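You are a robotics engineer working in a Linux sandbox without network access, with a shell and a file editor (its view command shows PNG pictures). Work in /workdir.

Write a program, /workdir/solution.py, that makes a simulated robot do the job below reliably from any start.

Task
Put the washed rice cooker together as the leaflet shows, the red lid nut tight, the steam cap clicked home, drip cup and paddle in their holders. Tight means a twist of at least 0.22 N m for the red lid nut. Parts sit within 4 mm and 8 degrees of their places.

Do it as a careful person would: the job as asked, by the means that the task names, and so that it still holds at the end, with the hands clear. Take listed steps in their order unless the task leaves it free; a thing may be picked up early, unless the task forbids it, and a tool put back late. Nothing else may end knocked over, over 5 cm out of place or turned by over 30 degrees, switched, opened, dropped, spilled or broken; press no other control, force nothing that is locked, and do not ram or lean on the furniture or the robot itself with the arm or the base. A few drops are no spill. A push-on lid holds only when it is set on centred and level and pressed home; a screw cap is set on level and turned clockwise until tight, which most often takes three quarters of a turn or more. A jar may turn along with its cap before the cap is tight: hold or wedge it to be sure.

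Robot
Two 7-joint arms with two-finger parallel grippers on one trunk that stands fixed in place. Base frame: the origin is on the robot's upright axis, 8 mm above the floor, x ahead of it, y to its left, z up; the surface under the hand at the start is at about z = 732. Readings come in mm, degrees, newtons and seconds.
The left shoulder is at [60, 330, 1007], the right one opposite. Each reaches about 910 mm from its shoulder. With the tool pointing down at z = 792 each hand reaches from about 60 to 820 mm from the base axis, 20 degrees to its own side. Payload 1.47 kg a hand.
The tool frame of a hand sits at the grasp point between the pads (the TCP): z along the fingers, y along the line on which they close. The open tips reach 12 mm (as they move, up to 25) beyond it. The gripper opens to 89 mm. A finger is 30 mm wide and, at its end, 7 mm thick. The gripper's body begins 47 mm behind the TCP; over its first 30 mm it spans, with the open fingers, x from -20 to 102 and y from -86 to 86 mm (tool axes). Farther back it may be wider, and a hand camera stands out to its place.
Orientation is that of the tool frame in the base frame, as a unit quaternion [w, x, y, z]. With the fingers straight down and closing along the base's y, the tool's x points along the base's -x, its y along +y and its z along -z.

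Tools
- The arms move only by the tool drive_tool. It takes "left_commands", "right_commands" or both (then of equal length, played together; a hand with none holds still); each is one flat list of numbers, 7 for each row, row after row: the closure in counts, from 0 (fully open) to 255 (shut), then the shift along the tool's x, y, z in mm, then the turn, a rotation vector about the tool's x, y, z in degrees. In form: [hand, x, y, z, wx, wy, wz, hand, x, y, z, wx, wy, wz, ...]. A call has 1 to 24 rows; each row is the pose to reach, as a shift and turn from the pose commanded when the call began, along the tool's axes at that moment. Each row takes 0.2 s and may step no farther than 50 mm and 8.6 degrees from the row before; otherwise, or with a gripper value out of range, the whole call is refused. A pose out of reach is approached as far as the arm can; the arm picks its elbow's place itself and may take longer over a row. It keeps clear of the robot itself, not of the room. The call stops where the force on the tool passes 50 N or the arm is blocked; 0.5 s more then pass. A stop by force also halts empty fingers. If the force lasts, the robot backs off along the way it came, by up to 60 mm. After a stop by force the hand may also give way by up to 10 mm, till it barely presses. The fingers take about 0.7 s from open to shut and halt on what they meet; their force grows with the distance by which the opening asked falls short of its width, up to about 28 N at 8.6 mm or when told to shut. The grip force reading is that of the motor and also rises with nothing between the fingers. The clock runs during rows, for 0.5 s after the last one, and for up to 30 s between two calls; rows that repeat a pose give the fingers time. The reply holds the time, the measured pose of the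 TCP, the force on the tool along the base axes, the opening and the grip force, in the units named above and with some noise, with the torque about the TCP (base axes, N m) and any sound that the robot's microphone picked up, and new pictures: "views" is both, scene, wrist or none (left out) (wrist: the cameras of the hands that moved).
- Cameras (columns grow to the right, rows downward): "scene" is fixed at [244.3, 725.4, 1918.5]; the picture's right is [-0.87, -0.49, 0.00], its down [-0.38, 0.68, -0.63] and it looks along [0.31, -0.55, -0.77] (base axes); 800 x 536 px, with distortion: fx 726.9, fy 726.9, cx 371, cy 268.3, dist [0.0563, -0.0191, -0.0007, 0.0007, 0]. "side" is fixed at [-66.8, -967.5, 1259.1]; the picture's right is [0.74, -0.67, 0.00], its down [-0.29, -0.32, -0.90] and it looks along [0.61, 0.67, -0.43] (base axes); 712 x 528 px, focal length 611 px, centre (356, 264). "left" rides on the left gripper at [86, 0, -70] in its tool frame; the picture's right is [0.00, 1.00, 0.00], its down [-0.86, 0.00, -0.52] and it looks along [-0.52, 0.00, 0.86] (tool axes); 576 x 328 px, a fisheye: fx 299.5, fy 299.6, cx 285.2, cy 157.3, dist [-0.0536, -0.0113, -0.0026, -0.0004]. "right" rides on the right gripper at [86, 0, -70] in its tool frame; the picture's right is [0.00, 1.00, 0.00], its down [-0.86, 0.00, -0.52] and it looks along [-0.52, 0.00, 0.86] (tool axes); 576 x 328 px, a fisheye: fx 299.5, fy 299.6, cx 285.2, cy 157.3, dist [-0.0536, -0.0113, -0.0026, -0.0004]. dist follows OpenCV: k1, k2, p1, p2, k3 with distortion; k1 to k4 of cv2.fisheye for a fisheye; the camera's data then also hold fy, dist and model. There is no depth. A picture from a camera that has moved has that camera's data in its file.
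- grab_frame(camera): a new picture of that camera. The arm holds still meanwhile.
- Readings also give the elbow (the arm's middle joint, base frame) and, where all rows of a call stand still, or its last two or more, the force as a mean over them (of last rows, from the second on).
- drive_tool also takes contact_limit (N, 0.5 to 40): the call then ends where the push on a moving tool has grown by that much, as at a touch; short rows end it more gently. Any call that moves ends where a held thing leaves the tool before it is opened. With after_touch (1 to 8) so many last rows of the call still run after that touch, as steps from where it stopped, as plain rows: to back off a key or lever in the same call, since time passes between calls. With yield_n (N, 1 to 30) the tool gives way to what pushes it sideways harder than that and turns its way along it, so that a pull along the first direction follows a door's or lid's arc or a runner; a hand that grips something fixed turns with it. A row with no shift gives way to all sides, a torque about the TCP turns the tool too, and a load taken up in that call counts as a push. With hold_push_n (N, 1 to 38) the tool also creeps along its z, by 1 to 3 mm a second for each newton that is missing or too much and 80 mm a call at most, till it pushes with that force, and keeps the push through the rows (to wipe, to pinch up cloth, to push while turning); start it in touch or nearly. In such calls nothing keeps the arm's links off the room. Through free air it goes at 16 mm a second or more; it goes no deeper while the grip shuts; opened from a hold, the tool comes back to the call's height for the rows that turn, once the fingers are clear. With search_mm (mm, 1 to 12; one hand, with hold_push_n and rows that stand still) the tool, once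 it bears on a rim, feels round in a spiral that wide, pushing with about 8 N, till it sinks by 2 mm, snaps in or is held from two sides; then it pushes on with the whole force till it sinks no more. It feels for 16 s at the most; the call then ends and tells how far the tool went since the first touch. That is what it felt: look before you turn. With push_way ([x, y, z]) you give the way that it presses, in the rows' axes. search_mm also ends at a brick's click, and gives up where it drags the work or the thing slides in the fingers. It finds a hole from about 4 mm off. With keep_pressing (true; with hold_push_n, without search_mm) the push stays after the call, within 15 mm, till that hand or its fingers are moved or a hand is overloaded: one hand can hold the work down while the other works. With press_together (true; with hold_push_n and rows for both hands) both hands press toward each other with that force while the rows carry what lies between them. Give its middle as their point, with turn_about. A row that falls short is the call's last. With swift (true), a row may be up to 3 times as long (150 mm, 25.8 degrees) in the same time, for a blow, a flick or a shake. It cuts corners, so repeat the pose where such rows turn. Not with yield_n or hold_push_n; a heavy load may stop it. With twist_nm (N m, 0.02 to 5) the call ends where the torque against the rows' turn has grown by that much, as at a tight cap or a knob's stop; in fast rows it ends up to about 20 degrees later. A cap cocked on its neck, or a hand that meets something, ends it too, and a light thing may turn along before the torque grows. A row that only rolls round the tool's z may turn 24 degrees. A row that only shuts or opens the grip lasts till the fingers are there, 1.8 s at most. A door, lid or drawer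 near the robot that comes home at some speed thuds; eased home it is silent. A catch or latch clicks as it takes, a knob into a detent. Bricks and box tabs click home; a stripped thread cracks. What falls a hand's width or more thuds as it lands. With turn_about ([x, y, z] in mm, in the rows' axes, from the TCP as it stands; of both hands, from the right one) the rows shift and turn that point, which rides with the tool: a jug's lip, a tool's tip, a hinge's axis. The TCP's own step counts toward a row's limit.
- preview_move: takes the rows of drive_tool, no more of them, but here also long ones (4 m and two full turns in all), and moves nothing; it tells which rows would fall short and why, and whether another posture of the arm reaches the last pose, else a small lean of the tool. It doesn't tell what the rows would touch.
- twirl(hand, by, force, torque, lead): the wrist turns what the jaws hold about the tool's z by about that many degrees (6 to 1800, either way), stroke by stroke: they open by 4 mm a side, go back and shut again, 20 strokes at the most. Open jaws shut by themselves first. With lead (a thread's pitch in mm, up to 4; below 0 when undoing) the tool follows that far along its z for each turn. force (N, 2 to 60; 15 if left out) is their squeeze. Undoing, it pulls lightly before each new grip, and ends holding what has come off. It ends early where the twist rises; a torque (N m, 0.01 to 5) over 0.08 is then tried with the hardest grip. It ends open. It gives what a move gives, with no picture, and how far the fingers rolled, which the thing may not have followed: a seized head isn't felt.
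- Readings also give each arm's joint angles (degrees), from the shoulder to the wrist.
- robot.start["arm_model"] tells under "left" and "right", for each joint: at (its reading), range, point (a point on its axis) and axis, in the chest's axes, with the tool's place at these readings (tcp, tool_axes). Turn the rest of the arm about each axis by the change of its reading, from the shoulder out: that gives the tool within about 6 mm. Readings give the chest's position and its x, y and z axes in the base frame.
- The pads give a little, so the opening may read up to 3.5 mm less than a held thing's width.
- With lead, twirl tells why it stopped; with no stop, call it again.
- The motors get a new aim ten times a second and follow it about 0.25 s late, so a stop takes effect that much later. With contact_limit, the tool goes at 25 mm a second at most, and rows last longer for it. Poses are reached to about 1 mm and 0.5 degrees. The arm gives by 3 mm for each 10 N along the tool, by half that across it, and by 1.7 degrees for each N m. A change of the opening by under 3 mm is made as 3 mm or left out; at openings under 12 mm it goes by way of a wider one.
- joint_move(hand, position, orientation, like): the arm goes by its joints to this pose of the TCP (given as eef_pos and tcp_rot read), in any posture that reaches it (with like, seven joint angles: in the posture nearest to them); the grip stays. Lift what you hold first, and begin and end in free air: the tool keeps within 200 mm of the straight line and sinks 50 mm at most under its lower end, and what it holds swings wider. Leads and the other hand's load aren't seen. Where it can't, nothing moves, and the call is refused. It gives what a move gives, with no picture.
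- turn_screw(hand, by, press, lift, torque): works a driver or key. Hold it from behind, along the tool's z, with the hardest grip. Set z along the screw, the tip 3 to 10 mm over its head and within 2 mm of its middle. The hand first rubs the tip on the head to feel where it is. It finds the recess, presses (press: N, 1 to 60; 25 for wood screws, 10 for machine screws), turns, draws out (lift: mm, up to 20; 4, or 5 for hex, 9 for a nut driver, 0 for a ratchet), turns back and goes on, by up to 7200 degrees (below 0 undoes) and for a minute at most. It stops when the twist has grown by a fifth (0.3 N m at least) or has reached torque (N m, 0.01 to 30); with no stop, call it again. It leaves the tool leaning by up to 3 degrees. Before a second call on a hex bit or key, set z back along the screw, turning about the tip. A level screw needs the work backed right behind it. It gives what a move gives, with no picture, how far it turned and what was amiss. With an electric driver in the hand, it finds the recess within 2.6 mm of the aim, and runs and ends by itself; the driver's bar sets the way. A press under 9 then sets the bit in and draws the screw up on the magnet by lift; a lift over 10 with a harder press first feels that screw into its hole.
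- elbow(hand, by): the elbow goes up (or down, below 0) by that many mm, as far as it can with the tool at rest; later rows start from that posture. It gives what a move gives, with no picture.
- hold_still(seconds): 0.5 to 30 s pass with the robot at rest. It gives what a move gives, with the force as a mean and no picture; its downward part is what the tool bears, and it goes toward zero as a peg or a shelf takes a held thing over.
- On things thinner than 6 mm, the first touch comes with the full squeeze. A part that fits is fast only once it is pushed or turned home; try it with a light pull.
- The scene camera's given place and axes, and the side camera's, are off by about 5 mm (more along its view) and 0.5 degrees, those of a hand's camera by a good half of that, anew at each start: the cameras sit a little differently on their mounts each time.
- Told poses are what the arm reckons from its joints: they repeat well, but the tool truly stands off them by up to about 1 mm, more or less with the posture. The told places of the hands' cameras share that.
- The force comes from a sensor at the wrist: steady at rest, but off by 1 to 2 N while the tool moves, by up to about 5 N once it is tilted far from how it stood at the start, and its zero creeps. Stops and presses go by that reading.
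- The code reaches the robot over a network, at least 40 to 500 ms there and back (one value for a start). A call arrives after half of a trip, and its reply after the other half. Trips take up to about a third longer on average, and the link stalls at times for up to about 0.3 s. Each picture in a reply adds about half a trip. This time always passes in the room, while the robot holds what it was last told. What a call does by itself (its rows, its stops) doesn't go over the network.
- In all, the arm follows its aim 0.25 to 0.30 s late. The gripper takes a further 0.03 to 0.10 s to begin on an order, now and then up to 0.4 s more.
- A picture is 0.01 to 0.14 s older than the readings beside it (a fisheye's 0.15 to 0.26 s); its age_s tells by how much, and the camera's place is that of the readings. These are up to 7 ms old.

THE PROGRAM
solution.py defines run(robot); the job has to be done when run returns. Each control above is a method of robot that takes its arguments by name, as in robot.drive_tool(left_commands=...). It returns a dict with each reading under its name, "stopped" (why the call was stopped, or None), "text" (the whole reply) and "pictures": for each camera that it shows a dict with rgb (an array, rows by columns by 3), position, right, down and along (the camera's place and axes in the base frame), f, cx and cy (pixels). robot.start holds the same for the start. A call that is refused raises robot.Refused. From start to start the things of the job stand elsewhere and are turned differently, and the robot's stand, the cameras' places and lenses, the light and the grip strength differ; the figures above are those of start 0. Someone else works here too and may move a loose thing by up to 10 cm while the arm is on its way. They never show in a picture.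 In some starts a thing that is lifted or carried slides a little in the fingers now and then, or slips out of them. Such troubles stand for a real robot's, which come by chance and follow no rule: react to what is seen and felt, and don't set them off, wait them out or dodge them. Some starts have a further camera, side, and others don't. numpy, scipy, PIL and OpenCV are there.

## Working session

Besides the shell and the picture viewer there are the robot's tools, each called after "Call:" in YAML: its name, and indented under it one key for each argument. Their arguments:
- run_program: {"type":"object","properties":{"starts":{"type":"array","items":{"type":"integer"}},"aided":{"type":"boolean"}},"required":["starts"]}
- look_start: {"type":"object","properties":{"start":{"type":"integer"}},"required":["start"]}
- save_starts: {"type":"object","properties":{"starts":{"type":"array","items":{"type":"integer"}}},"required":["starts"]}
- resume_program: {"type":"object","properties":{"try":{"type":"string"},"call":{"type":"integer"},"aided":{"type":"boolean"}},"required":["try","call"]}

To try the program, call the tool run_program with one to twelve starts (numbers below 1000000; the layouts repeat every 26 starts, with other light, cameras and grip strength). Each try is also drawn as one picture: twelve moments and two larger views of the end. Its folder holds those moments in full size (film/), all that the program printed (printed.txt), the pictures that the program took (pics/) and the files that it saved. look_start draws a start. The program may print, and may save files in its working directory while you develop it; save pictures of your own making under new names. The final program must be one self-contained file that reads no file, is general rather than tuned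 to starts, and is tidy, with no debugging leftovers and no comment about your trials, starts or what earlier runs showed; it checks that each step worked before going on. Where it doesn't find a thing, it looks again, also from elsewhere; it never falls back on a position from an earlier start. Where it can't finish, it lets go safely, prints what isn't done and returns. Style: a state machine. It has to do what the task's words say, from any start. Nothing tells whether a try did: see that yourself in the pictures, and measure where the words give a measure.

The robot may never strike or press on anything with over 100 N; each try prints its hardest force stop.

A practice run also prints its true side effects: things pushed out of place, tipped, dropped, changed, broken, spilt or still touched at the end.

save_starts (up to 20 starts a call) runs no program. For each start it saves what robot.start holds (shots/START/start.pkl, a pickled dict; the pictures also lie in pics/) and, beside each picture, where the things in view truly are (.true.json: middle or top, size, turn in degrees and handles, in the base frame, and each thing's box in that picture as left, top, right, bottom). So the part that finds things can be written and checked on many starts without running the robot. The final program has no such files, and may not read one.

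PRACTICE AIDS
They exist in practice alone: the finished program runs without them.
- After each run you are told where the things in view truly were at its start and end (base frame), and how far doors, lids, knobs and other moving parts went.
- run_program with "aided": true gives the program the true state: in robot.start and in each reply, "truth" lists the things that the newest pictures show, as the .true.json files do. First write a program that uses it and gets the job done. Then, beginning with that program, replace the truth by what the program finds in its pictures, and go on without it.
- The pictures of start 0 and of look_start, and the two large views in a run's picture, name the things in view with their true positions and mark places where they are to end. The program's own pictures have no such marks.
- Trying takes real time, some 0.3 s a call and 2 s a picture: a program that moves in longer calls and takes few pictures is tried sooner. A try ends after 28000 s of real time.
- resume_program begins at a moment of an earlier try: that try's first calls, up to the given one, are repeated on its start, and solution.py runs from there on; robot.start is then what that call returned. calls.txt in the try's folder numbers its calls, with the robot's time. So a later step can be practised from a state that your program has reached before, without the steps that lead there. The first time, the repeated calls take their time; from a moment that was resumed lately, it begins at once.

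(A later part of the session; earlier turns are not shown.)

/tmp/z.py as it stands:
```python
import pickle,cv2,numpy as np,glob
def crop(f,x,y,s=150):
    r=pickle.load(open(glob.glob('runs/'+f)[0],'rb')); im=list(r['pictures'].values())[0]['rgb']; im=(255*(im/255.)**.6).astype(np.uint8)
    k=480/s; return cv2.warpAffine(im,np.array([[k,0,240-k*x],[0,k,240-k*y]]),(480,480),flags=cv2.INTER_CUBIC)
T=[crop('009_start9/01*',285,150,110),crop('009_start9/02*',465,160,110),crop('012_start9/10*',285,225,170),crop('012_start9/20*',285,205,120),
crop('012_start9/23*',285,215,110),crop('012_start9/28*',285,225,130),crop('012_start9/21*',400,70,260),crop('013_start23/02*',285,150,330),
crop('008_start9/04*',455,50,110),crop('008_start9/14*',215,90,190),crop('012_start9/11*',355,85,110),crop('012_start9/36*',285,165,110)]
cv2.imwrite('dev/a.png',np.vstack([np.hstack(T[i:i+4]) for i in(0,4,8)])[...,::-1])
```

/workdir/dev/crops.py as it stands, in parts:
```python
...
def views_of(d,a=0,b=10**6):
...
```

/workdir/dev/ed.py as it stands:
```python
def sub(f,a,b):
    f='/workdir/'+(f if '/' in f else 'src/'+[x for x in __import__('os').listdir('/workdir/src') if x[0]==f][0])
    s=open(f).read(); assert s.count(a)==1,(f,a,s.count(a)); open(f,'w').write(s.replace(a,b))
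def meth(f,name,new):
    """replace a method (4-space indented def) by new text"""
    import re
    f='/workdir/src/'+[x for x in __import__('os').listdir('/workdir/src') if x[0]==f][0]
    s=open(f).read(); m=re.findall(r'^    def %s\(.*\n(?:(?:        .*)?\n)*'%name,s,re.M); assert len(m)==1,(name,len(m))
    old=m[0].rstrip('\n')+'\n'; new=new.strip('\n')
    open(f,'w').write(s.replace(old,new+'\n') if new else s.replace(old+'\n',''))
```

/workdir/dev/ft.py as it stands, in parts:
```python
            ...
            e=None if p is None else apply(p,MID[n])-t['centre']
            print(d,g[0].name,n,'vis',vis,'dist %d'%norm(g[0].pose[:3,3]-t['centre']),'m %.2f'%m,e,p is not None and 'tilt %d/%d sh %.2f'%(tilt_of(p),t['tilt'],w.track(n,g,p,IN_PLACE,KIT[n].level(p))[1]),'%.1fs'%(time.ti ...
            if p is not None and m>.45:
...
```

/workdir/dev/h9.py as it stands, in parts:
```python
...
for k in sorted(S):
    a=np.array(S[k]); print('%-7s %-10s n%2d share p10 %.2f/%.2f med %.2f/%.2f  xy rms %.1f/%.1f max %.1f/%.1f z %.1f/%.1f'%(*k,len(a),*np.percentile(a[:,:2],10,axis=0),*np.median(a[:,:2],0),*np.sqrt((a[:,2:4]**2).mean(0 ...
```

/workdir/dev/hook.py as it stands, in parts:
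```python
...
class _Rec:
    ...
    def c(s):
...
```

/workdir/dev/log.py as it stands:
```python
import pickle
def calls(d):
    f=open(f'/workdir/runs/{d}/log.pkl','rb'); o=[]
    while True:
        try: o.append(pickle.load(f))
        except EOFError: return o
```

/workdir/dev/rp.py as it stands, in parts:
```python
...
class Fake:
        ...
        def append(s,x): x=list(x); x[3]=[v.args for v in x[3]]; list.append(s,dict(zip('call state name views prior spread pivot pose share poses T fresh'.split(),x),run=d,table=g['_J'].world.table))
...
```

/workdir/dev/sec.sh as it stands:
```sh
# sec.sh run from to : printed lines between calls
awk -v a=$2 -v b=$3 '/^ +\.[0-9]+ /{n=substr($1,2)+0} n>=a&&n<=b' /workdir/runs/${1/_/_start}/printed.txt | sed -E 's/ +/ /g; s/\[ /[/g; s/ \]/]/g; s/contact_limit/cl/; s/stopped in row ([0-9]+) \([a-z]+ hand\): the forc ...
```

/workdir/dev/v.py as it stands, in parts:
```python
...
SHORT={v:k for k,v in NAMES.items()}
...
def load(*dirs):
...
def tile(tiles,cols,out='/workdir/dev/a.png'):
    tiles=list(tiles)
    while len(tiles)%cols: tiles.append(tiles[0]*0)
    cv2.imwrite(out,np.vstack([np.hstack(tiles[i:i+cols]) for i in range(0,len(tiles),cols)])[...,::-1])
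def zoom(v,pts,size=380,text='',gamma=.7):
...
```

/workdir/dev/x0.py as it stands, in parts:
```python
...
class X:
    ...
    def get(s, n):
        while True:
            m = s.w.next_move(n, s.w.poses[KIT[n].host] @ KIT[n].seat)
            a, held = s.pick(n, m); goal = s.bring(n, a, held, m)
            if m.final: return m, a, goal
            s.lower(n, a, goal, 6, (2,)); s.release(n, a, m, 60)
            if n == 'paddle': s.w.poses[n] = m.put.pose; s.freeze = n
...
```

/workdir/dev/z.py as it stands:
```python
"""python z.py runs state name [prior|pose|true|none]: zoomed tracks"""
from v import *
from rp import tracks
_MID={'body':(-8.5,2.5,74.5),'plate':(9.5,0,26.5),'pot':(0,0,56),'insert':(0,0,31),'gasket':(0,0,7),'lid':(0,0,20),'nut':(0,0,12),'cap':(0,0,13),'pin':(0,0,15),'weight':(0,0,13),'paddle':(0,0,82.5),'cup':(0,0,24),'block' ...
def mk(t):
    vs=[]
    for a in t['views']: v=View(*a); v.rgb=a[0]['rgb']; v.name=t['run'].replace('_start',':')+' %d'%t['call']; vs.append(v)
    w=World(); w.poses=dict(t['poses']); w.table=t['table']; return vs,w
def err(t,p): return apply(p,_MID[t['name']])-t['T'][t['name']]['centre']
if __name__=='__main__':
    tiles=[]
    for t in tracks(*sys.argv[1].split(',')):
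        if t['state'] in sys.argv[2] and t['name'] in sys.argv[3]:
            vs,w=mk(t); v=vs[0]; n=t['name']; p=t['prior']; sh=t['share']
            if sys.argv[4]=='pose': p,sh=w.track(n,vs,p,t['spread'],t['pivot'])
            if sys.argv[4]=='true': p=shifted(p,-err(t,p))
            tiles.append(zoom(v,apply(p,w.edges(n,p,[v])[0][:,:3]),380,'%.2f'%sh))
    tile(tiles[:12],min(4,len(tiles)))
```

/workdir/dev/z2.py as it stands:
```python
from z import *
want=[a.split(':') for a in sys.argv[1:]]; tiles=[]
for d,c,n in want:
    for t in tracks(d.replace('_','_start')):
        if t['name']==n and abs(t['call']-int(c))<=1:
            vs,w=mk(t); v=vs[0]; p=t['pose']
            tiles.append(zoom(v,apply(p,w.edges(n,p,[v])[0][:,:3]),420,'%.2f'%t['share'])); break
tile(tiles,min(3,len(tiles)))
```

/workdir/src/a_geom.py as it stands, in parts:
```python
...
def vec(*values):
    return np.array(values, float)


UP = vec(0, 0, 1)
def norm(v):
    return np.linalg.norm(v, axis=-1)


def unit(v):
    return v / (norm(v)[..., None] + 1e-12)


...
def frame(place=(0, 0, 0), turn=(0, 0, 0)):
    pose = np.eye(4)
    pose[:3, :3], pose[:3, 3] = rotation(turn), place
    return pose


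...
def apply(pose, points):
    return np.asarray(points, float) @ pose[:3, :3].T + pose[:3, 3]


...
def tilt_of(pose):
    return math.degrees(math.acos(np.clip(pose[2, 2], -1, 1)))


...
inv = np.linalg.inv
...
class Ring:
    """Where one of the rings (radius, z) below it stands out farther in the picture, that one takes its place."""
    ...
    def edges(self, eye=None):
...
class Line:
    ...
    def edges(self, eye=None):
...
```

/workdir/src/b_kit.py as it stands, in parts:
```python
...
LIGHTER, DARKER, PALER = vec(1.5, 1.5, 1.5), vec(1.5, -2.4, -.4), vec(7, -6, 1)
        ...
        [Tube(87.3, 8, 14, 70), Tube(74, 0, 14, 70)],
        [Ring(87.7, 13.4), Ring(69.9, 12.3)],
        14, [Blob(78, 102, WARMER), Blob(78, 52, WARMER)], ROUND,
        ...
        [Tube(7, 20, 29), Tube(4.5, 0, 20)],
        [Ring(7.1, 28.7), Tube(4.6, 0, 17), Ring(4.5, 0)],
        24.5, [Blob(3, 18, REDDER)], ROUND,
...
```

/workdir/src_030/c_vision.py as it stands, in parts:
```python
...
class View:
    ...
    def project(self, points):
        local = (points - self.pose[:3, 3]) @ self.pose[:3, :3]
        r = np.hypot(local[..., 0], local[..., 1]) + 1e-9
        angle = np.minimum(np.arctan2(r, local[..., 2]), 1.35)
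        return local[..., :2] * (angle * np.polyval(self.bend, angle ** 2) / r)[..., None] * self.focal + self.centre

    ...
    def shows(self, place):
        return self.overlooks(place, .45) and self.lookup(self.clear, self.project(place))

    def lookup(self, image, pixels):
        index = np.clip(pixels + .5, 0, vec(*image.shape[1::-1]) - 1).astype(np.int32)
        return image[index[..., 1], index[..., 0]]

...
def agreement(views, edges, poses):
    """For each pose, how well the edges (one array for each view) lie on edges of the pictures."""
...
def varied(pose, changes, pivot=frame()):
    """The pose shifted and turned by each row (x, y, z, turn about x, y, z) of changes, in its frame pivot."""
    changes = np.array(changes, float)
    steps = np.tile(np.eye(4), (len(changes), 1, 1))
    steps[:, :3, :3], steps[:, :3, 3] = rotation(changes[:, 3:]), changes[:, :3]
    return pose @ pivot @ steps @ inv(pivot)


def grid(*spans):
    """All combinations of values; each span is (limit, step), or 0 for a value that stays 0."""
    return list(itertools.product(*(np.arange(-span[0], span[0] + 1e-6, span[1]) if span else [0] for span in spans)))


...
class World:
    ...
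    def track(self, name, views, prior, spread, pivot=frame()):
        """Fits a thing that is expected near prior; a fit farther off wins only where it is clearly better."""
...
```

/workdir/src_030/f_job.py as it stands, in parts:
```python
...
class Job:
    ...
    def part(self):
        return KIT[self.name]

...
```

```bash
cd /workdir/dev; python - <<'E'
from ed import *
sub('b','[Ring(7.1, 28.7), Tube','[Ring(7.1, 28.7, below=((7.1, 20),)), Tube')
sub('b','[Ring(87.7, 13.4), Ring(69.9','[Ring(87.7, 13.4, below=((87.5, 8),)), Ring(69.9')
E
cat > part.sh <<'E'
# part.sh run part [grep -v pattern]: the log of one part
sed -n "/== plan \['$2/,\$p" /workdir/runs/${1/_/_start}/printed.txt | awk -v p="$2" '/^== /&&$3!~p{exit} {print}' | sed -E 's/ +/ /g; s/\[ /[/g; s/ \]/]/g; s/contact_limit/cl/; s/stopped in row ([0-9]+) \([a-z]+ hand\): the force on the tool changed by as mu?c?h?/TOUCH\1/; s/-0\. /0 /g; s/([^0-9])0\. /\10 /g; s/ cpu [0-9]+//' | grep -v "${3:-^ \.[0-9]}" | cut -c1-${4:-150}
E
bash part.sh 030_45 paddle "^ \.[0-9]\|sight body\|== \(grasp\|carry\|align\|lower\|plan\|approach\|release\)" 110;  bash part.sh 030_43 paddle "^ \.[0-9]\|sight body\|== \(grasp\|carry\|align\|lower\|plan\|approach\|release\)" 110; bash part.sh 030_41 pin "^ \.[0-9]\|follow\|sight body\|== \(carry\|align\|lower\|plan\|approach\|release\)" 110
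```

```text
 move left relay w 20 lean -63 cost 4.7 [2. 26. 1. 110. 158. 21. 17.] [35. 34. -2. 110. -40. 20. 69.]
 track approach paddle 0.82 d [-0.5 -1.4 0.4] [0 0 0.2] err [-0.9 -0.5 0.7] yaw -0.2 tilt 1.1/1 | prior err [-
== set_down ['paddle'] call 456 t 867
 move right final w 20 lean -63 cost 2.5 [34. 34. -2. 110. -40. 20. 69.] [-22. 47. 1. 74. 61. 85. 58.]
 track approach paddle 1.00 d [-0.2 1.5 -0.2] [0 0 -0.1] err [-1.3 0.7 -0.1] yaw -0.1 tilt 88.2/88 | prior err
Trouble: the right arm was stopped on its way: stopped in row 11 (right hand): the held thing left the tool; t
== recover ['paddle'] call 475 t 904
== search ['paddle'] call 477 t 908
 track follow body 0.91 d [-0.1 0.2 -0.8] [0 0 0.1] err [-1.4 1.4 -0.1] yaw 0.4 tilt 0.0/0 | prior err [-1.3 1
 track follow block 1.00 d [-2.3 -0.1 0.] [0 0 0.1] err [-1.4 0.9 -0.2] yaw -0.3 tilt 0.0/0 | prior err [0.9 0
 hunt paddle 0.24 err [227.6 -262.4 107.6] yaw -10.7 tilt 1.5/88
 move right final w 20 lean -63 cost 3.6 [20. 17. 0 133. 50. 31. -113.] [-22. 47. 1. 74. 61. 85. 58.]
 track approach paddle 0.93 d [0.2 0.2 -0.1] [0 0 0.1] err [-0.4 0.6 -0.3] yaw -0.2 tilt 88.2/88 | prior err [
 track see_held paddle 0.86 d [-6.1 -0.3 -3.6] [-0.4 -1.5 0.1] err [-0.3 0.5 0.1] yaw 0.7 tilt 1.4/1 | prior e
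 track see_held paddle 0.79 d [-0.5 0.1 -0.1] [-0.2 0.1 -0.2] err [-0.4 -0.3 1.] yaw 1.1 tilt 0.4/1 | prior er
 hunt paddle 0.81 err [-0.4 -0.4 0.9] yaw 1.2 tilt 0.2/1
== check ['paddle'] call 534 t 1031
 hunt paddle 0.91 err [-0.1 -0.1 1.6] yaw 0.4 tilt 4.2/6
== advance ['paddle'] call 536 t 1033
The rice paddle is in place.
== inspect ['paddle'] call 536 t 1033
 hunt paddle 0.85 err [-0.5 1.6 0.3] yaw 0.4 tilt 5.6/6
 move right final w 20 lean -63 cost 2.1 [-20. 45. 1. 75. 57. 81. 60.] [-22. 48. 1. 73. 61. 85. 58.]
 track approach paddle 0.76 d [0.7 0.9 -0.3] [0 0 0.] err [0.2 2.5 0.] yaw 0.5 tilt 5.6/6 | prior err [-0.5 1.
== recentre ['paddle'] call 558 t 1074
== inspect ['paddle'] call 569 t 1087
 hunt paddle 0.85 err [-0.7 0.6 -0.3] yaw 0.3 tilt 5.6/6
 move right final w 20 lean -63 cost 2.1 [-20. 45. 1. 75. 57. 81. 60.] [-22. 48. 1. 73. 61. 85. 58.]
 track approach paddle 0.76 d [0.4 1.5 0.3] [0 0 -0.1] err [-0.3 2.1 0.] yaw 0.2 tilt 5.6/6 | prior err [-0.7 
== recentre ['paddle'] call 592 t 1125
== inspect ['paddle'] call 597 t 1132
 hunt paddle 0.84 err [-0.4 1.6 0.3] yaw 0.4 tilt 5.6/6
 move right final w 20 lean -63 cost 2.1 [-20. 45. 1. 75. 57. 81. 60.] [-22. 48. 1. 73. 61. 85. 58.]
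 track approach paddle 0.79 d [0.5 1.2 -0.2] [0 0 -0.1] err [0.1 2.8 0.] yaw 0.2 tilt 5.6/6 | prior err [-0.4 
== recentre ['paddle'] call 616 t 1168
== inspect ['paddle'] call 620 t 1173
 hunt paddle 0.83 err [-0.4 1.6 -0.] yaw 0.3 tilt 5.7/6
 move left relay w 20 lean -63 cost 4.0 [-3. 4. -1. 146. -126. 42. -27.] [18. 28. -1. 120. -51. 22. 93.]
 track approach paddle 0.87 d [2.8 -2. 0.] [0 0. 0.3] err [2.3 1.1 0.2] yaw 0.7 tilt 1.1/1 | prior err [-0.5 3
== set_down ['paddle'] call 645 t 938
 move right final w 20 lean -63 cost 1.9 [46. 55. -1. 76. -14. 25. 26.] [-7. 40. 1. 87. 63. 79. 53.]
 track approach paddle 1.00 d [0 -0.5 0.2] [0 0 -0.4] err [-0.1 0.5 -0.5] yaw -0.4 tilt 88.2/88 | prior err [0
 track see_held paddle 0.80 d [-0.5 -0.2 -0.] [0.1 0.9 -0.2] err [0.4 -0.3 0.6] yaw -0.2 tilt 0.8/0 | prior er
 track see_held paddle 0.80 d [0.1 -0.1 -0.1] [-0.3 0.4 0.4] err [0.5 -0.7 -0.2] yaw -0.1 tilt 0.8/1 | prior e
== check ['paddle'] call 686 t 1008
 hunt paddle 0.84 err [0.8 -0.7 0.6] yaw 0.2 tilt 3.3/3
== advance ['paddle'] call 688 t 1009
The rice paddle is in place.
== inspect ['paddle'] call 688 t 1009
 hunt paddle 0.89 err [0.3 0.6 0.6] yaw 0.0 tilt 3.6/3
 move right final w 20 lean 0 cost 1.5 [13. 31. 0 82. 4. 66. -80.] [15. 32. 0 81. 0 68. -77.]
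 track approach paddle 0.94 d [-0.5 0 -0.1] [0 0. 0.3] err [-0.2 0.6 0.5] yaw 0.3 tilt 3.6/3 | prior err [0.3 
== recentre ['paddle'] call 706 t 1042
== inspect ['paddle'] call 714 t 1050
 hunt paddle 0.90 err [0.3 0.6 -0.] yaw -0.0 tilt 5.2/5
 move right final w 20 lean 0 cost 1.5 [12. 30. 0 83. 5. 66. -82.] [15. 32. 0 81. 0 68. -77.]
 track approach paddle 0.96 d [-0.4 0 0.2] [0 0. 0.2] err [-0.1 0.6 0.1] yaw 0.2 tilt 5.2/5 | prior err [0.3 0
== recentre ['paddle'] call 731 t 1079
== inspect ['paddle'] call 738 t 1086
 hunt paddle 0.89 err [0.1 0.4 0.1] yaw 0.0 tilt 3.8/4
 move right final w 20 lean 0 cost 1.5 [13. 31. 0 83. 4. 66. -80.] [15. 32. 0 81. 0 68. -77.]
 track approach paddle 0.94 d [-0.7 0.2 0.1] [0 0. 0.1] err [-0.5 0.6 0.3] yaw 0.2 tilt 3.8/4 | prior err [0.1
== recentre ['paddle'] call 758 t 1118
== inspect ['paddle'] call 769 t 1129
 hunt paddle 0.87 err [0.3 0.5 0.2] yaw 0.1 tilt 1.0/1
 move left final w 14 lean 15 cost 1.5 [-17. 21. -1. 127. -25. 23. 64.] [23. 26. 0 94. 0 45. 1.]
 track approach pin 0.73 d [-0.9 -1.4 0.2] [0 0 -0.] err [-0.4 1. 0.3] yaw -0.0 tilt 0.0/0 | prior err [0.5 2.
== grasp ['pin'] call 387 t 639
Trouble: the left arm was stopped on its way: stopped in row 9 (left hand): the held thing left the tool; the 
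== recover ['pin'] call 396 t 657
== search ['pin'] call 398 t 660
 track sight pin 0.62 d [0.9 1.9 -0.3] [0 0 -0.] err [-25.5 -175.5 143.1] yaw -0.0 tilt 0.0/180 | prior err [-
 track sight pin 0.00 d [0 0. 0.] [0 0 -0.] err [-127.5 244.4 5.] yaw 0.0 tilt 0.0/180 | prior err [-127.5 244
 move left final w 14 lean 0 cost 2.3 [4. 42. 0 93. 11. 41. -69.] [23. 38. 0 70. 0 71. 1.]
 track approach pin 0.53 d [0 -0.7 -0.1] [0 0 -0.] err [1.1 -1. -15.8] yaw -0.0 tilt 8.8/180 | prior err [1. -
== grasp ['pin'] call 420 t 691
 track see_held pin 0.36 d [2. 0 1.5] [-0.3 5.2 0.] err [3.5 -1.1 -17.8] yaw -0.0 tilt 5.3/171 | prior err [0.
 hunt pin 0.41 err [1.9 -0.5 -23.5] yaw -0.0 tilt 1.3/171
 hunt pin 0.65 err [4.3 -1.3 25.7] yaw -0.0 tilt 23.4/171
 track sight lid 0.91 d [0.4 -0.5 -0.1] [0 0 0.5] err [0.3 0.9 -0.7] yaw -0.4 tilt 0.0/0 | prior err [-0.1 1.3
Trouble: the left arm was stopped on its way: out of reach
== recover ['pin'] call 435 t 716
== put_aside ['pin'] call 435 t 716
== set_down ['pin'] call 438 t 725
 move left final w 14 lean 15 cost 1.5 [1. 34. 0 108. -1. 23. 1.] [23. 26. 0 95. 0 45. 1.]
 track approach pin 0.41 d [5.9 -4.5 -0.1] [0 0 -0.] err [-12.2 1.6 7.9] yaw 0.0 tilt 0.0/83 | prior err [-18.
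== grasp ['pin'] call 446 t 735
Trouble: the fingers did not close on the float pin
== recover ['pin'] call 452 t 743
== search ['pin'] call 454 t 746
 track sight pin 0.33 d [0.6 0.4 -0.2] [0 0 -0.] err [-42.1 -239.6 151.1] yaw -0.0 tilt 0.0/83 | prior err [-4
 move left relay w 14 lean -33 cost 12.5 [7. 44. -4. 125. 3. -38. 3.] [1. 51. 0 74. 9. 86. 13.]
 track approach pin 0.78 d [0 0.1 -0.1] [0 0. 1.] err [-0.8 1.8 -1.3] yaw 0.0 tilt 83.0/83 | prior err [-0.8 1
== grasp ['pin'] call 476 t 780
Trouble: the float pin slipped out of the fingers
== recover ['pin'] call 481 t 788
== search ['pin'] call 483 t 791
 track sight pin 0.33 d [-0.2 1.1 -0.2] [0 0 -0.] err [-89. -300. 151.1] yaw 0.0 tilt 0.0/83 | prior err [-88.
 move left final w 14 lean 83 cost 9.5 [-6. 58. 0 63. 0 59. 90.] [-1. 50. 1. 80. 79. 91. -131.]
 track approach pin 0.67 d [-0.5 -0.5 0.] [0 0 0.8] err [-0.6 1.3 -0.6] yaw 0.0 tilt 83.0/83 | prior err [-0.2
== grasp ['pin'] call 506 t 831
 track see_held pin 0.72 d [0.2 0.1 0.5] [0 -1.3 0.1] err [0.2 -0.1 0.8] yaw 0.0 tilt 1.1/1 | prior err [0.2 -
 hunt pin 0.73 err [0 -0.9 -0.5] yaw 0.0 tilt 1.5/1
 track sight lid 0.87 d [-0.1 -0.1 0.1] [0 0 -0.1] err [0.5 0 -0.6] yaw -0.4 tilt 0.0/0 | prior err [0.6 0.2 -
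== check ['pin'] call 525 t 867
 track sight pin 0.73 d [0.6 -0.9 0.] [0 0. 0.] err [-0.4 -0.3 -0.6] yaw 0.0 tilt 0.0/0 | prior err [0.5 0.1 -
== advance ['pin'] call 527 t 868
The float pin is in place.
```

```bash
cd /workdir/dev; cat > e1.py <<'E'
from v import *
from log import calls
from z import _MID
for d in sorted(x.split('/')[-1] for p in sys.argv[1:] for x in glob.glob('/workdir/runs/%s*'%p)):
    T={}
    for k,kw,r in calls(d):
        if isinstance(r,dict) and r.get('pictures'): T.update({SHORT[t['name']]:t for t in r.get('truth',[]) if t['name'] in SHORT})
    B=frame(T['body']['centre'],(0,0,T['body']['yaw']+90))@frame(-vec(*_MID['body'])); B[2,3]=T['body']['foot_top_z'][0]
    print(d,*['%s %s t%d'%(n,apply(inv(B),T[n]['centre']).round(1),T[n]['tilt']) for n in('paddle','cup','lid')])
print(T['paddle'],T['body'])
E
python e1.py 030; cd ..; ls start0 start0/pics; grep -i -m5 "paddle" start0/*.* start0/pics/*.json | cut -c1-400; bash dev/sec.sh 030_43 700 716; bash dev/sec.sh 030_43 728 740
```

```text
030_start39 paddle [   2.  -133.6  112. ] t1 cup [  0.2 127.2  74. ] t89 lid [ -0.7  -0.1 160. ] t0
030_start40 paddle [  -2.4 -132.2  112. ] t0 cup [  1.1 127.5  74. ] t0 lid [  0.   -0.2 160. ] t0
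030_start41 paddle [  -0.3 -133.   113. ] t1 cup [ -0.  127.5  74. ] t0 lid [  1.1  -0.9 160. ] t0
030_start42 paddle [   1.4 -133.2  113. ] t1 cup [  0.  127.2  74. ] t0 lid [ -1.7  -0.9 160. ] t0
030_start43 paddle [  -1.2 -132.8  113. ] t1 cup [  0.9 128.2  74. ] t0 lid [  0.5   1.2 160. ] t0
030_start44 paddle [  -0.6 -132.7  113. ] t0 cup [  0.3 126.9  74. ] t0 lid [  1.   -0.2 160. ] t0
030_start45 paddle [  -0.2 -124.2  112. ] t6 cup [ -0.4 128.4  74. ] t0 lid [ -0.1   1.1 160. ] t0
030_start46 paddle [  -2.1 -133.4  113. ] t1 cup [  2.3 128.7  74. ] t0 lid [ -0.4  -0.4 160. ] t0
030_start47 paddle [-38.1 506.8  88. ] t1 cup [  79.9 -436.7   24. ] t0 lid [ -98.8 -506.    20. ] t0
030_start48 paddle [   2.  -133.1  113. ] t1 cup [  0.7 128.5  74. ] t0 lid [  0.7   0.1 160. ] t0
{'name': 'rice paddle', 'centre': [665.0, -281.0, 861.0], 'size': [56.0, 10.0, 165.0], 'yaw': -4.0, 'tilt': 1, 'foot_top_z': [778.0, 943.0]} {'name': 'rice cooker body', 'centre': [664.0, -145.0, 823.0], 'size': [281.0, 231.0, 149.0], 'yaw': -94.0, 'tilt': 0, 'foot_top_z': [748.0, 897.0]}
start0:
pics

start0/pics:
000_left.json
000_left.png
000_right.json
000_right.png
000_scene.json
000_scene.png
000_side.json
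000_side.png
 .700 r J [11 30 2 73 2 77 -79] [660.7 -176.2 993.5] F [0.5 -0.4 0.3] T0.01 w 88.7 
 track approach paddle 0.94 d [-0.5 0 -0.1] [0 0 0.3] err [-0.2 0.6 0.5] yaw 0.3 tilt 3.6/3 | prior err [0.3 0.6 0.6] yaw 0.0 tilt 3.6/3
== grasp ['paddle'] call 702 t 1035 cpu 35
 .703 r [157. 0 0 0 0 0 -0.] [660.5 -176.3 993.4] F [0.5 -0.3 0.3] T0.01 w 33.9 
 .704 r [157. -0.8 -0.5 38. 0 0 -0.3] [659.6 -174.9 955.7] F [0.1 -0.2 0.4] T0.01 w 33.9 
 .705 r [157. -2. 0 32.2 0 0 0.] {'cl': 4} [659.6 -174.7 923.2] F [0.1 -0.3 0.] T0.00 w 33.9 
 .706 r [255. 0 0 0 0 0 0.] [659.6 -174.7 923.4] F [0.2 -0.3 0.3] T0.00 w 21.2 
== recentre ['paddle'] call 706 t 1042 cpu 35
 .707 r [255. 9.2 -1.4 0.6 0.1 -3.8 0.1] [657.9 -165.7 923.3] F [0.4 -0.7 0.4] T0.00 w 21.2 
 .708 r [255. 0.2 0.4 0.2 0 0 -0.] [657.8 -165.5 923.3] F [0.4 -0.8 0.2] T0.00 w 21.2 
 .709 r [255. 0 0.3 0.1 0 0 -0.] [658.9 -165.1 923.4] F [0.2 -0.5 0.3] T0.02 w 21.2 
 .710 r [255. -0.2 -0.3 0.1 0 0 -0.] [658.3 -165.7 923.2] F [0.8 0 1.7] T0.00 w 21.2 
== release ['paddle'] call 710 t 1046 cpu 35
 .711 r [255. 2.6 -0.5 -1. 0 -0.5 0.] [657.3 -163. 923.7] F [0.1 -0.1 1.4] T0.02 w 21.2 
 .712 r [255. 0.3 0.6 0 0 0 -0.] [658.4 -162.6 923.4] F [-0.1 -0.5 0.8] T0.01 w 21.2 
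 .713 r [157. 0 0 0 0 0 -0.] [658.3 -162.6 923.3] F [-0.1 -0.2 0.3] T0.01 w 33.9 
 .714 r [157. -0.6 -0.1 -48. 0 0 -0.] [658.6 -162.6 972.1] F [0.3 -0.2 0.] T0.00 w 33.9 
== inspect ['paddle'] call 714 t 1050 cpu 35
 .715 r J [17 10 -2 104 1 44 -1] [649.7 -166.9 1018.8] F [-0.3 -1. -0.1] T0.05 w 33.9 
 .716 r [0 0 0 0 0 0 -0.] [650.3 -166.6 1019.1] F [0.2 -0.7 0.3] T0.05 w 88.4 
 .728 r [157. 0 0 0 0 0 -0.] [659.4 -180.4 992.4] F [-0.2 -0.6 0.1] T0.01 w 33.6 
 .729 r [157. -1.2 -0.4 37.8 0 0 -0.2] [659.2 -177.4 954.7] F [0.3 -0.5 0.] T0.01 w 33.6 
 .730 r [157. -2.9 0 31.7 0 0 -0.] {'cl': 4} [659.2 -177.8 923.] F [0.5 -0.5 0.3] T0.02 w 33.6 
 .731 r [255. 0 0 0 0 0 -0.] [659.2 -177.9 923.3] F [0.5 -0.5 0.4] T0.02 w 21.2 
== recentre ['paddle'] call 731 t 1079 cpu 37
 .732 r [255. 12.1 -0.4 0.1 -0.1 -5.4 0.1] [659.1 -167.5 924.4] F [0.2 -1. -0.3] T0.01 w 21.2 
 .733 r [255. 0.9 -0.9 0.4 0 0 -0.] [657.1 -165.4 923.9] F [-0.2 -0.7 0.1] T0.02 w 21.2 
 .734 r [255. -0.3 0.7 0 0.1 -0.1 0.1] [658. -164.8 923.8] F [0.3 -0.6 -0.1] T0.02 w 21.2 
 .735 r [255. -0.5 0.3 -0.1 0 0 -0.] [658.8 -165.8 923.6] F [0.1 -0.7 0.1] T0.00 w 21.2 
== release ['paddle'] call 735 t 1082 cpu 37
 .736 r [255. 2.5 -0.1 -0.5 -0.1 -0.4 -0.1] [658.3 -163. 923.8] F [0.2 -0.5 0.4] T0.01 w 21.2 
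 .737 r [157. 0 0 0 0 0 -0.] [658.3 -163.2 923.8] F [0.3 -0.3 0.4] T0.01 w 33.9 
 .738 r [157. -0.6 0 -48. 0 0 -0.] [658.2 -162.9 972.5] F [0.1 -0.3 0.1] T0.01 w 33.9 
== inspect ['paddle'] call 738 t 1086 cpu 37
 .739 r J [19 10 -4 103 1 44 -1] [649.8 -167.2 1019.7] F [0.2 -0.3 0.2] T0.02 w 33.9 
 .740 r [0 0 0 0 0 0 -0.] [649.7 -166.9 1019.8] F [0.3 -0.2 0.2] T0.02 w 88.7 grep: start0/*.*: No such file or directory
```

```bash
cd /workdir/dev; cat > e2.py <<'E'
from v import *
from log import calls
from z import _MID
for d in sorted(x.split('/')[-1] for p in sys.argv[1:] for x in glob.glob('/workdir/runs/%s*'%p)):
    T={}; o=[]; w={}
    try: C=calls(d)
    except Exception: continue
    for i,(k,kw,r) in enumerate(C):
        for s in('left','right'):
            if s+'_commands' in kw: w[s]=kw[s+'_commands'][0]
        if isinstance(r,dict) and r.get('pictures'):
            N={SHORT[t['name']]:t for t in r.get('truth',[]) if t['name'] in SHORT}; T.update(N)
            if 'paddle' in N and 'body' in T and w.get(kw.get('camera'))!=255:
                B=frame(T['body']['centre'],(0,0,T['body']['yaw']+90))@frame(-vec(*_MID['body'])); B[2,3]=T['body']['foot_top_z'][0]
                p=apply(inv(B),N['paddle']['centre']); s='%.1f,%.1f/%d'%(*p[:2],N['paddle']['tilt'])
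                if norm(p-(0,-130,112))<10 and (not o or o[-1]!=s): o.append(s)
    if o: print(d,*o)
E
python e2.py 00 01 02 030
```

```text
020_start2 -0.7,-134.6/4 -0.6,-135.6/4
020_start23 -1.5,-135.6/5
022_start0 0.6,-136.2/6
022_start10 1.3,-135.2/3
022_start11 1.8,-135.4/4
022_start5 0.5,-134.5/3
022_start6 -0.3,-133.9/3
022_start8 0.1,-134.8/5
026_start11 -1.9,-123.8/6
027_start11 1.8,-135.4/4 0.8,-135.5/5 -0.2,-135.7/6 -0.2,-135.7/5 -0.2,-135.7/6 -0.2,-135.7/5 0.9,-136.5/6 0.7,-134.6/4 -0.0,-136.7/6
028_start11 1.8,-135.4/4 0.8,-135.5/5 -0.5,-133.7/2 0.4,-132.6/2 -0.7,-131.7/0 -0.6,-132.7/1 0.4,-132.6/1 0.5,-133.6/2 0.4,-132.6/1 0.8,-135.5/5 -0.2,-135.7/6
029_start10 -0.7,-136.3/6 -0.7,-134.3/2 -0.7,-134.3/3
030_start39 -1.0,-134.4/2 2.0,-133.6/1
030_start40 -2.0,-134.2/2 -2.4,-132.2/0
030_start41 1.7,-133.2/2 -0.3,-133.0/1
030_start42 1.4,-133.2/1
030_start43 0.7,-134.9/3 -0.3,-135.9/5 -0.3,-134.9/4 -1.2,-132.8/1
030_start44 -0.6,-132.7/0
030_start45 -0.2,-124.2/6 -0.4,-123.3/6 -0.2,-124.2/6
030_start46 -0.1,-133.4/2 -2.1,-133.4/1
030_start48 2.0,-133.1/1
```

```bash
cd /workdir/dev; cat > c1.py <<'E'
from z import *
for r in sorted(glob.glob('cache/0[23]*')):
    for t in pickle.load(open(r,'rb')):
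        if t['name']!='cup' or 'cup' not in t['fresh'] or norm(err(t,t['prior']))>8: continue
        vs,w=mk(t); o=[]
        for a in (0,90,-90,180):
            pr=varied(t['pose'],[(0,0,0,0,a,0)],frame(24*UP))[0]
            piv=inv(pr)@t['pose']@t['pivot']
            p,sh=w.track('cup',vs,pr,t['spread'],piv); E=w.edges('cup',p,vs)
            o.append('%.2f/%.2f'%(sh,agreement(vs,E,p[None])[0]))
        print(t['run'],t['call'],t['state'][:5],'tilt %d/%d'%(tilt_of(t['pose']),t['T']['cup']['tilt']),*o)
E
python c1.py
```

```text
020_start2 468 appro tilt 0/0 0.68/0.57 0.77/0.60 0.60/0.55 0.55/0.39
020_start2 488 appro tilt 0/0 0.86/0.59 0.81/0.53 0.83/0.50 0.58/0.49
020_start2 502 see_h tilt 0/0 0.87/0.64 0.59/0.44 0.57/0.54 0.64/0.50
020_start2 641 see_c tilt 0/0 0.98/0.80 0.65/0.62 0.66/0.60 0.88/0.69
020_start23 409 appro tilt 0/0 0.67/0.54 0.86/0.54 0.78/0.54 0.62/0.59
020_start23 433 appro tilt 0/0 0.89/0.63 0.82/0.46 0.78/0.47 0.66/0.46
020_start23 445 see_h tilt 1/0 0.89/0.47 0.56/0.29 0.55/0.32 0.66/0.49
020_start23 453 see_c tilt 0/0 1.00/0.63 0.94/0.46 0.83/0.49 1.00/0.59
022_start0 427 appro tilt 0/0 0.94/0.56 0.66/0.40 0.56/0.40 0.64/0.37
022_start0 437 see_h tilt 1/0 0.94/0.69 0.60/0.45 0.59/0.48 0.67/0.57
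022_start0 448 see_c tilt 0/0 0.94/0.72 0.70/0.61 0.62/0.61 0.62/0.70
022_start10 441 appro tilt 0/0 0.90/0.61 0.65/0.34 0.63/0.29 0.78/0.58
022_start10 459 appro tilt 0/0 0.86/0.64 0.60/0.43 0.61/0.48 0.60/0.50
022_start10 473 see_h tilt 0/0 0.82/0.59 0.79/0.51 0.63/0.39 0.68/0.47
022_start10 482 see_c tilt 0/0 0.98/0.75 0.73/0.52 0.64/0.57 0.88/0.62
022_start11 414 appro tilt 0/0 0.92/0.70 0.83/0.57 0.77/0.48 0.77/0.59
022_start11 435 appro tilt 0/0 0.96/0.62 0.74/0.51 0.78/0.47 0.72/0.51
022_start11 445 see_h tilt 2/0 0.86/0.61 0.57/0.49 0.53/0.54 0.59/0.51
022_start11 462 see_c tilt 0/0 0.96/0.74 0.59/0.59 0.64/0.58 0.92/0.66
022_start5 493 appro tilt 0/0 0.69/0.53 0.79/0.56 0.71/0.60 0.52/0.48
022_start5 531 see_h tilt 0/3 0.78/0.59 0.51/0.44 0.63/0.59 0.57/0.47
022_start5 587 see_h tilt 0/4 0.83/0.57 0.50/0.33 0.43/0.43 0.51/0.50
022_start5 633 see_h tilt 0/3 0.80/0.59 0.59/0.47 0.47/0.47 0.60/0.51
022_start5 679 see_c tilt 0/0 0.98/0.72 0.55/0.54 0.61/0.53 0.85/0.63
022_start6 778 appro tilt 0/0 0.74/0.57 0.74/0.61 0.78/0.63 0.68/0.46
022_start6 797 appro tilt 0/0 0.74/0.53 0.71/0.44 0.69/0.48 0.56/0.45
022_start6 806 see_h tilt 1/0 0.70/0.64 0.47/0.51 0.59/0.51 0.53/0.59
022_start6 809 see_h tilt 0/1 0.76/0.63 0.53/0.51 0.54/0.52 0.50/0.58
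022_start6 830 see_c tilt 0/0 1.00/0.77 0.57/0.61 0.70/0.66 0.88/0.68
022_start7 621 appro tilt 0/0 0.78/0.54 0.66/0.33 0.72/0.38 0.79/0.53
022_start7 631 see_h tilt 1/0 0.89/0.62 0.57/0.49 0.49/0.51 0.60/0.50
022_start7 650 see_c tilt 0/0 0.92/0.68 0.76/0.59 0.64/0.59 0.50/0.61
022_start8 618 appro tilt 0/0 0.84/0.72 0.61/0.56 0.61/0.56 0.55/0.59
022_start8 645 appro tilt 0/0 0.87/0.61 0.55/0.55 0.73/0.41 0.65/0.51
022_start8 654 see_h tilt 1/0 0.85/0.68 0.53/0.47 0.60/0.54 0.57/0.57
022_start8 672 see_c tilt 0/0 0.98/0.69 0.53/0.57 0.77/0.54 0.77/0.65
026_start11 478 appro tilt 0/0 0.68/0.50 0.74/0.55 0.81/0.57 0.54/0.50
026_start11 515 appro tilt 0/0 0.90/0.66 0.71/0.45 0.71/0.45 0.75/0.54
026_start11 526 see_h tilt 0/0 0.84/0.61 0.57/0.42 0.68/0.56 0.58/0.53
026_start11 535 sight tilt 0/0 0.98/0.74 0.79/0.60 0.58/0.57 0.85/0.67
029_start10 145 appro tilt 0/0 0.85/0.63 0.65/0.38 0.58/0.40 0.82/0.58
029_start10 164 appro tilt 0/0 0.81/0.55 0.83/0.47 0.69/0.44 0.77/0.48
029_start10 172 see_h tilt 1/0 0.79/0.51 0.59/0.44 0.70/0.45 0.69/0.39
029_start10 182 see_h tilt 0/1 0.87/0.46 0.57/0.39 0.61/0.40 0.78/0.43
029_start10 239 see_h tilt 1/0 0.80/0.53 0.51/0.33 0.50/0.36 0.69/0.47
029_start10 257 sight tilt 0/0 1.00/0.63 0.90/0.56 0.70/0.56 1.00/0.59
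030_start39 754 appro tilt 0/0 0.80/0.59 0.76/0.66 0.77/0.68 0.60/0.44
030_start39 826 appro tilt 89/89 0.72/0.40 0.77/0.33 0.70/0.25 0.68/0.30
030_start39 842 appro tilt 90/89 0.49/0.35 0.71/0.18 0.59/0.27 0.49/0.25
030_start39 879 appro tilt 89/89 0.59/0.32 0.63/0.20 0.58/0.22 0.61/0.24
030_start39 897 appro tilt 0/89 0.47/0.45 0.72/0.35 0.70/0.31 0.62/0.50
030_start39 905 see_h tilt 1/89 0.62/0.69 0.84/0.70 0.63/0.66 0.53/0.61
030_start39 914 sight tilt 0/89 0.58/0.80 0.73/0.72 0.70/0.72 0.69/0.79
030_start40 653 appro tilt 0/0 0.86/0.58 0.62/0.40 0.73/0.42 0.67/0.42
030_start40 694 appro tilt 0/0 0.92/0.64 0.62/0.44 0.60/0.51 0.62/0.44
030_start40 703 see_h tilt 1/0 0.70/0.58 0.60/0.38 0.68/0.44 0.64/0.46
030_start40 712 sight tilt 0/0 1.00/0.73 0.86/0.53 0.61/0.62 0.92/0.61
030_start41 764 appro tilt 0/0 0.79/0.65 0.74/0.34 0.71/0.37 0.73/0.48
030_start41 825 appro tilt 0/0 0.85/0.57 0.67/0.45 0.72/0.44 0.55/0.45
030_start41 835 see_h tilt 0/0 0.91/0.70 0.57/0.59 0.50/0.62 0.75/0.58
030_start41 846 sight tilt 0/0 1.00/0.77 0.59/0.60 0.68/0.62 0.88/0.64
030_start42 435 appro tilt 0/0 0.90/0.62 0.76/0.39 0.66/0.41 0.80/0.56
030_start42 458 appro tilt 0/0 0.79/0.50 0.70/0.40 0.62/0.44 0.64/0.44
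030_start42 474 see_h tilt 2/0 0.82/0.49 0.64/0.37 0.63/0.43 0.62/0.48
030_start42 488 sight tilt 0/0 1.00/0.64 0.84/0.56 0.68/0.52 1.00/0.68
030_start43 783 appro tilt 0/0 0.77/0.61 0.77/0.66 0.79/0.67 0.57/0.47
030_start43 805 appro tilt 0/0 0.77/0.54 0.67/0.42 0.69/0.41 0.70/0.44
030_start43 815 see_h tilt 0/0 0.77/0.64 0.60/0.56 0.65/0.49 0.67/0.56
030_start43 826 sight tilt 0/0 1.00/0.76 0.78/0.64 0.51/0.63 0.65/0.63
030_start44 432 appro tilt 0/0 0.66/0.59 0.79/0.64 0.80/0.63 0.66/0.55
030_start44 450 appro tilt 0/0 0.81/0.59 0.61/0.55 0.65/0.44 0.47/0.51
030_start44 458 see_h tilt 0/0 0.88/0.64 0.62/0.48 0.61/0.46 0.49/0.61
030_start44 467 sight tilt 0/0 0.98/0.73 0.70/0.58 0.61/0.62 0.88/0.69
030_start45 635 appro tilt 0/0 0.94/0.61 0.69/0.30 0.78/0.27 0.85/0.49
030_start45 657 appro tilt 0/0 0.91/0.68 0.60/0.49 0.68/0.49 0.62/0.52
030_start45 668 see_h tilt 2/2 0.84/0.61 0.60/0.44 0.63/0.45 0.76/0.53
030_start45 682 sight tilt 0/0 1.00/0.76 0.53/0.58 0.70/0.58 0.88/0.63
030_start46 566 appro tilt 0/0 0.87/0.58 0.67/0.51 0.67/0.53 0.66/0.45
030_start46 585 see_h tilt 3/3 0.87/0.64 0.60/0.38 0.52/0.48 0.59/0.58
030_start46 588 see_h tilt 0/0 0.89/0.65 0.55/0.43 0.50/0.49 0.65/0.61
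030_start46 597 sight tilt 0/0 0.98/0.73 0.71/0.65 0.71/0.60 0.81/0.72
030_start48 435 appro tilt 0/0 0.72/0.61 0.79/0.66 0.78/0.63 0.67/0.56
030_start48 453 appro tilt 0/0 0.86/0.53 0.66/0.51 0.62/0.46 0.62/0.36
030_start48 467 see_h tilt 0/0 0.86/0.62 0.50/0.41 0.59/0.50 0.60/0.50
030_start48 476 sight tilt 0/0 0.96/0.72 0.71/0.59 0.61/0.57 0.81/0.66
```

```bash
cd /workdir/dev; grep -n "^== search \['cup" ../runs/0*/printed.txt | cut -c9-70; cat > c2.py <<'E'
from crops import *
V=[v for v in views_of('030_start39',765,915) if 'cup' in v.T and v.shows(vec(*v.T['cup']['centre'])) and norm(v.pose[:3,3]-v.T['cup']['centre'])<270]
print([v.name for v in V]); tiles=[]; t2=[]
for v in V[:9]:
    pts=vec(*v.T['cup']['centre'])+np.array(list(itertools.product((-24,24),repeat=3)))
    tiles.append(zoom(v,pts,250)); c=v.log@PALER; lo,hi=np.percentile(c[v.clear>0],(20,99.5)); v.rgb=np.dstack([np.clip((c-lo)/(hi-lo),0,1)*255]*3); t2.append(zoom(v,pts,250,gamma=1))
tile(tiles[:5]+t2[:5]+(tiles[5:]+[tiles[0]*0]*5)[:5]+t2[5:],5)
E
python c2.py
```

```text
026_start11/printed.txt:548:== search ['cup'] call 493 t 1138 
030_start39/printed.txt:930:== search ['cup'] call 766 t 1384 
030_start39/printed.txt:1001:== search ['cup'] call 855 t 1639
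030_start40/printed.txt:799:== search ['cup'] call 673 t 1256 
030_start41/printed.txt:898:== search ['cup'] call 786 t 1323 
['783', '786', '816', '819', '823', '826', '842', '868', '872', '876', '879', '897', '905', '914']
```

View /workdir/dev/a.png

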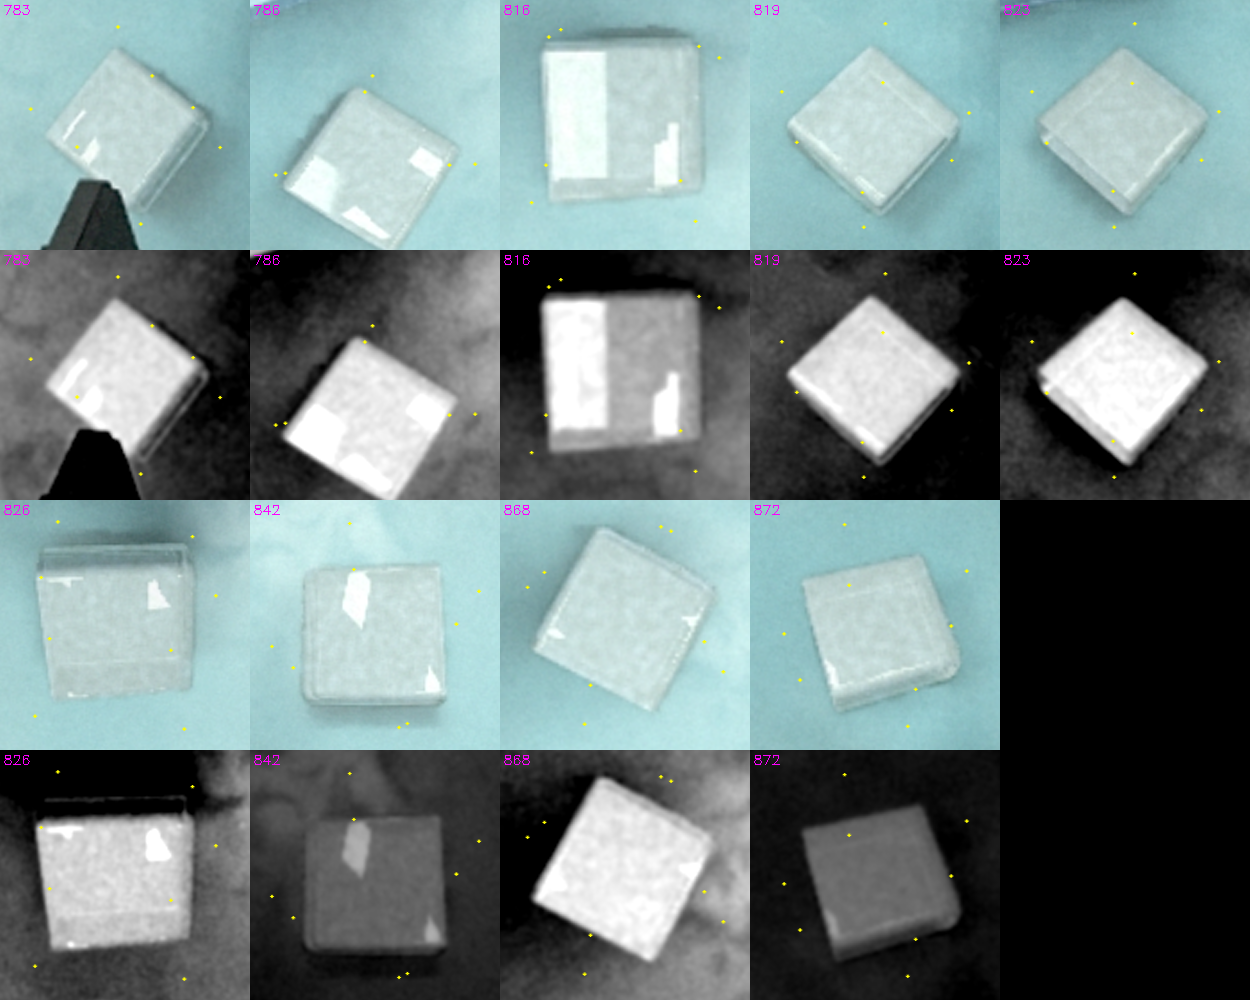

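```bash
cd /workdir/dev; cat > c3.py <<'E'
from z import *
def sides(v,p):
    o=[]; c=v.log@PALER; eye=v.pose[:3,3]; mid=apply(p,24*UP)
    ring=v.project(mid+48*Ring(1,0).edges()[:,:3]); ok=v.lookup(v.clear,ring)>0; g=np.median(v.lookup(c,ring)[ok])
    s=np.sign((eye-mid)@p[:3,1]); f=np.median(v.lookup(c,v.project(apply(p,vec(0,10*s,24)+grid((16,4),0,(16,4))))))
    for a in (0,90,-90,180):
        q=varied(p,[(0,0,0,0,a,0)],frame(24*UP))[0]; pts=apply(q,48*UP+grid((18,3),(5,2.5),0)); cs=unit(eye-pts.mean(0))@q[:3,2]
        o.append('%5.2f@%5.2f'%((np.median(v.lookup(c,v.project(pts)))-g)/(f-g),cs) if cs>.1 else '     -     ')
    return o,f-g
for r in sorted(glob.glob('cache/030*')):
    for t in pickle.load(open(r,'rb')):
        if t['name']!='cup' or 'cup' not in t['fresh'] or norm(err(t,t['prior']))>8 or t['state']!='approach': continue
        vs,w=mk(t); o,d=sides(vs[0],t['pose'])
        print(t['run'],t['call'],'tilt %2d/%2d'%(tilt_of(t['pose']),t['T']['cup']['tilt']),*o,'%.2f'%d)
E
python c3.py; python z2.py 030_39:897:cup 030_39:754:cup 030_40:694:cup 030_42:435:cup 030_44:450:cup 030_46:566:cup
```

```text
030_start39 754 tilt  0/ 0  1.40@ 0.99      -           -           -      1.70
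030_start39 826 tilt 89/89 -0.55@ 0.37      -           -           -      1.22
030_start39 842 tilt 90/89      -           -           -           -      1.05
030_start39 879 tilt 89/89      -           -           -           -      1.11
030_start39 897 tilt  0/89  5.61@ 0.85      -           -           -      0.34
030_start40 653 tilt  0/ 0  0.82@ 0.99      -           -           -      1.74
030_start40 694 tilt  0/ 0  2.49@ 0.99      -           -           -      0.33
030_start41 764 tilt  0/ 0  1.07@ 0.99      -           -           -      1.47
030_start41 825 tilt  0/ 0  1.24@ 0.88      -           -           -      0.25
030_start42 435 tilt  0/ 0  1.12@ 1.00      -           -           -      1.73
030_start42 458 tilt  0/ 0  1.40@ 0.96      -           -           -      -0.54
030_start43 783 tilt  0/ 0  1.06@ 0.99      -           -           -      1.92
030_start43 805 tilt  0/ 0  0.98@ 0.84      -           -           -      -0.42
030_start44 432 tilt  0/ 0  2.25@ 0.99      -           -           -      1.13
030_start44 450 tilt  0/ 0  0.86@ 0.92      -           -           -      2.47
030_start45 635 tilt  0/ 0  1.45@ 1.00      -           -           -      1.68
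030_start45 657 tilt  0/ 0  0.82@ 0.96      -           -           -      1.07
030_start46 566 tilt  0/ 0  0.59@ 0.96      -           -           -      0.34
030_start48 435 tilt  0/ 0  1.04@ 0.99      -           -           -      1.76
030_start48 453 tilt  0/ 0  0.77@ 0.94      -           -           -      1.69
```

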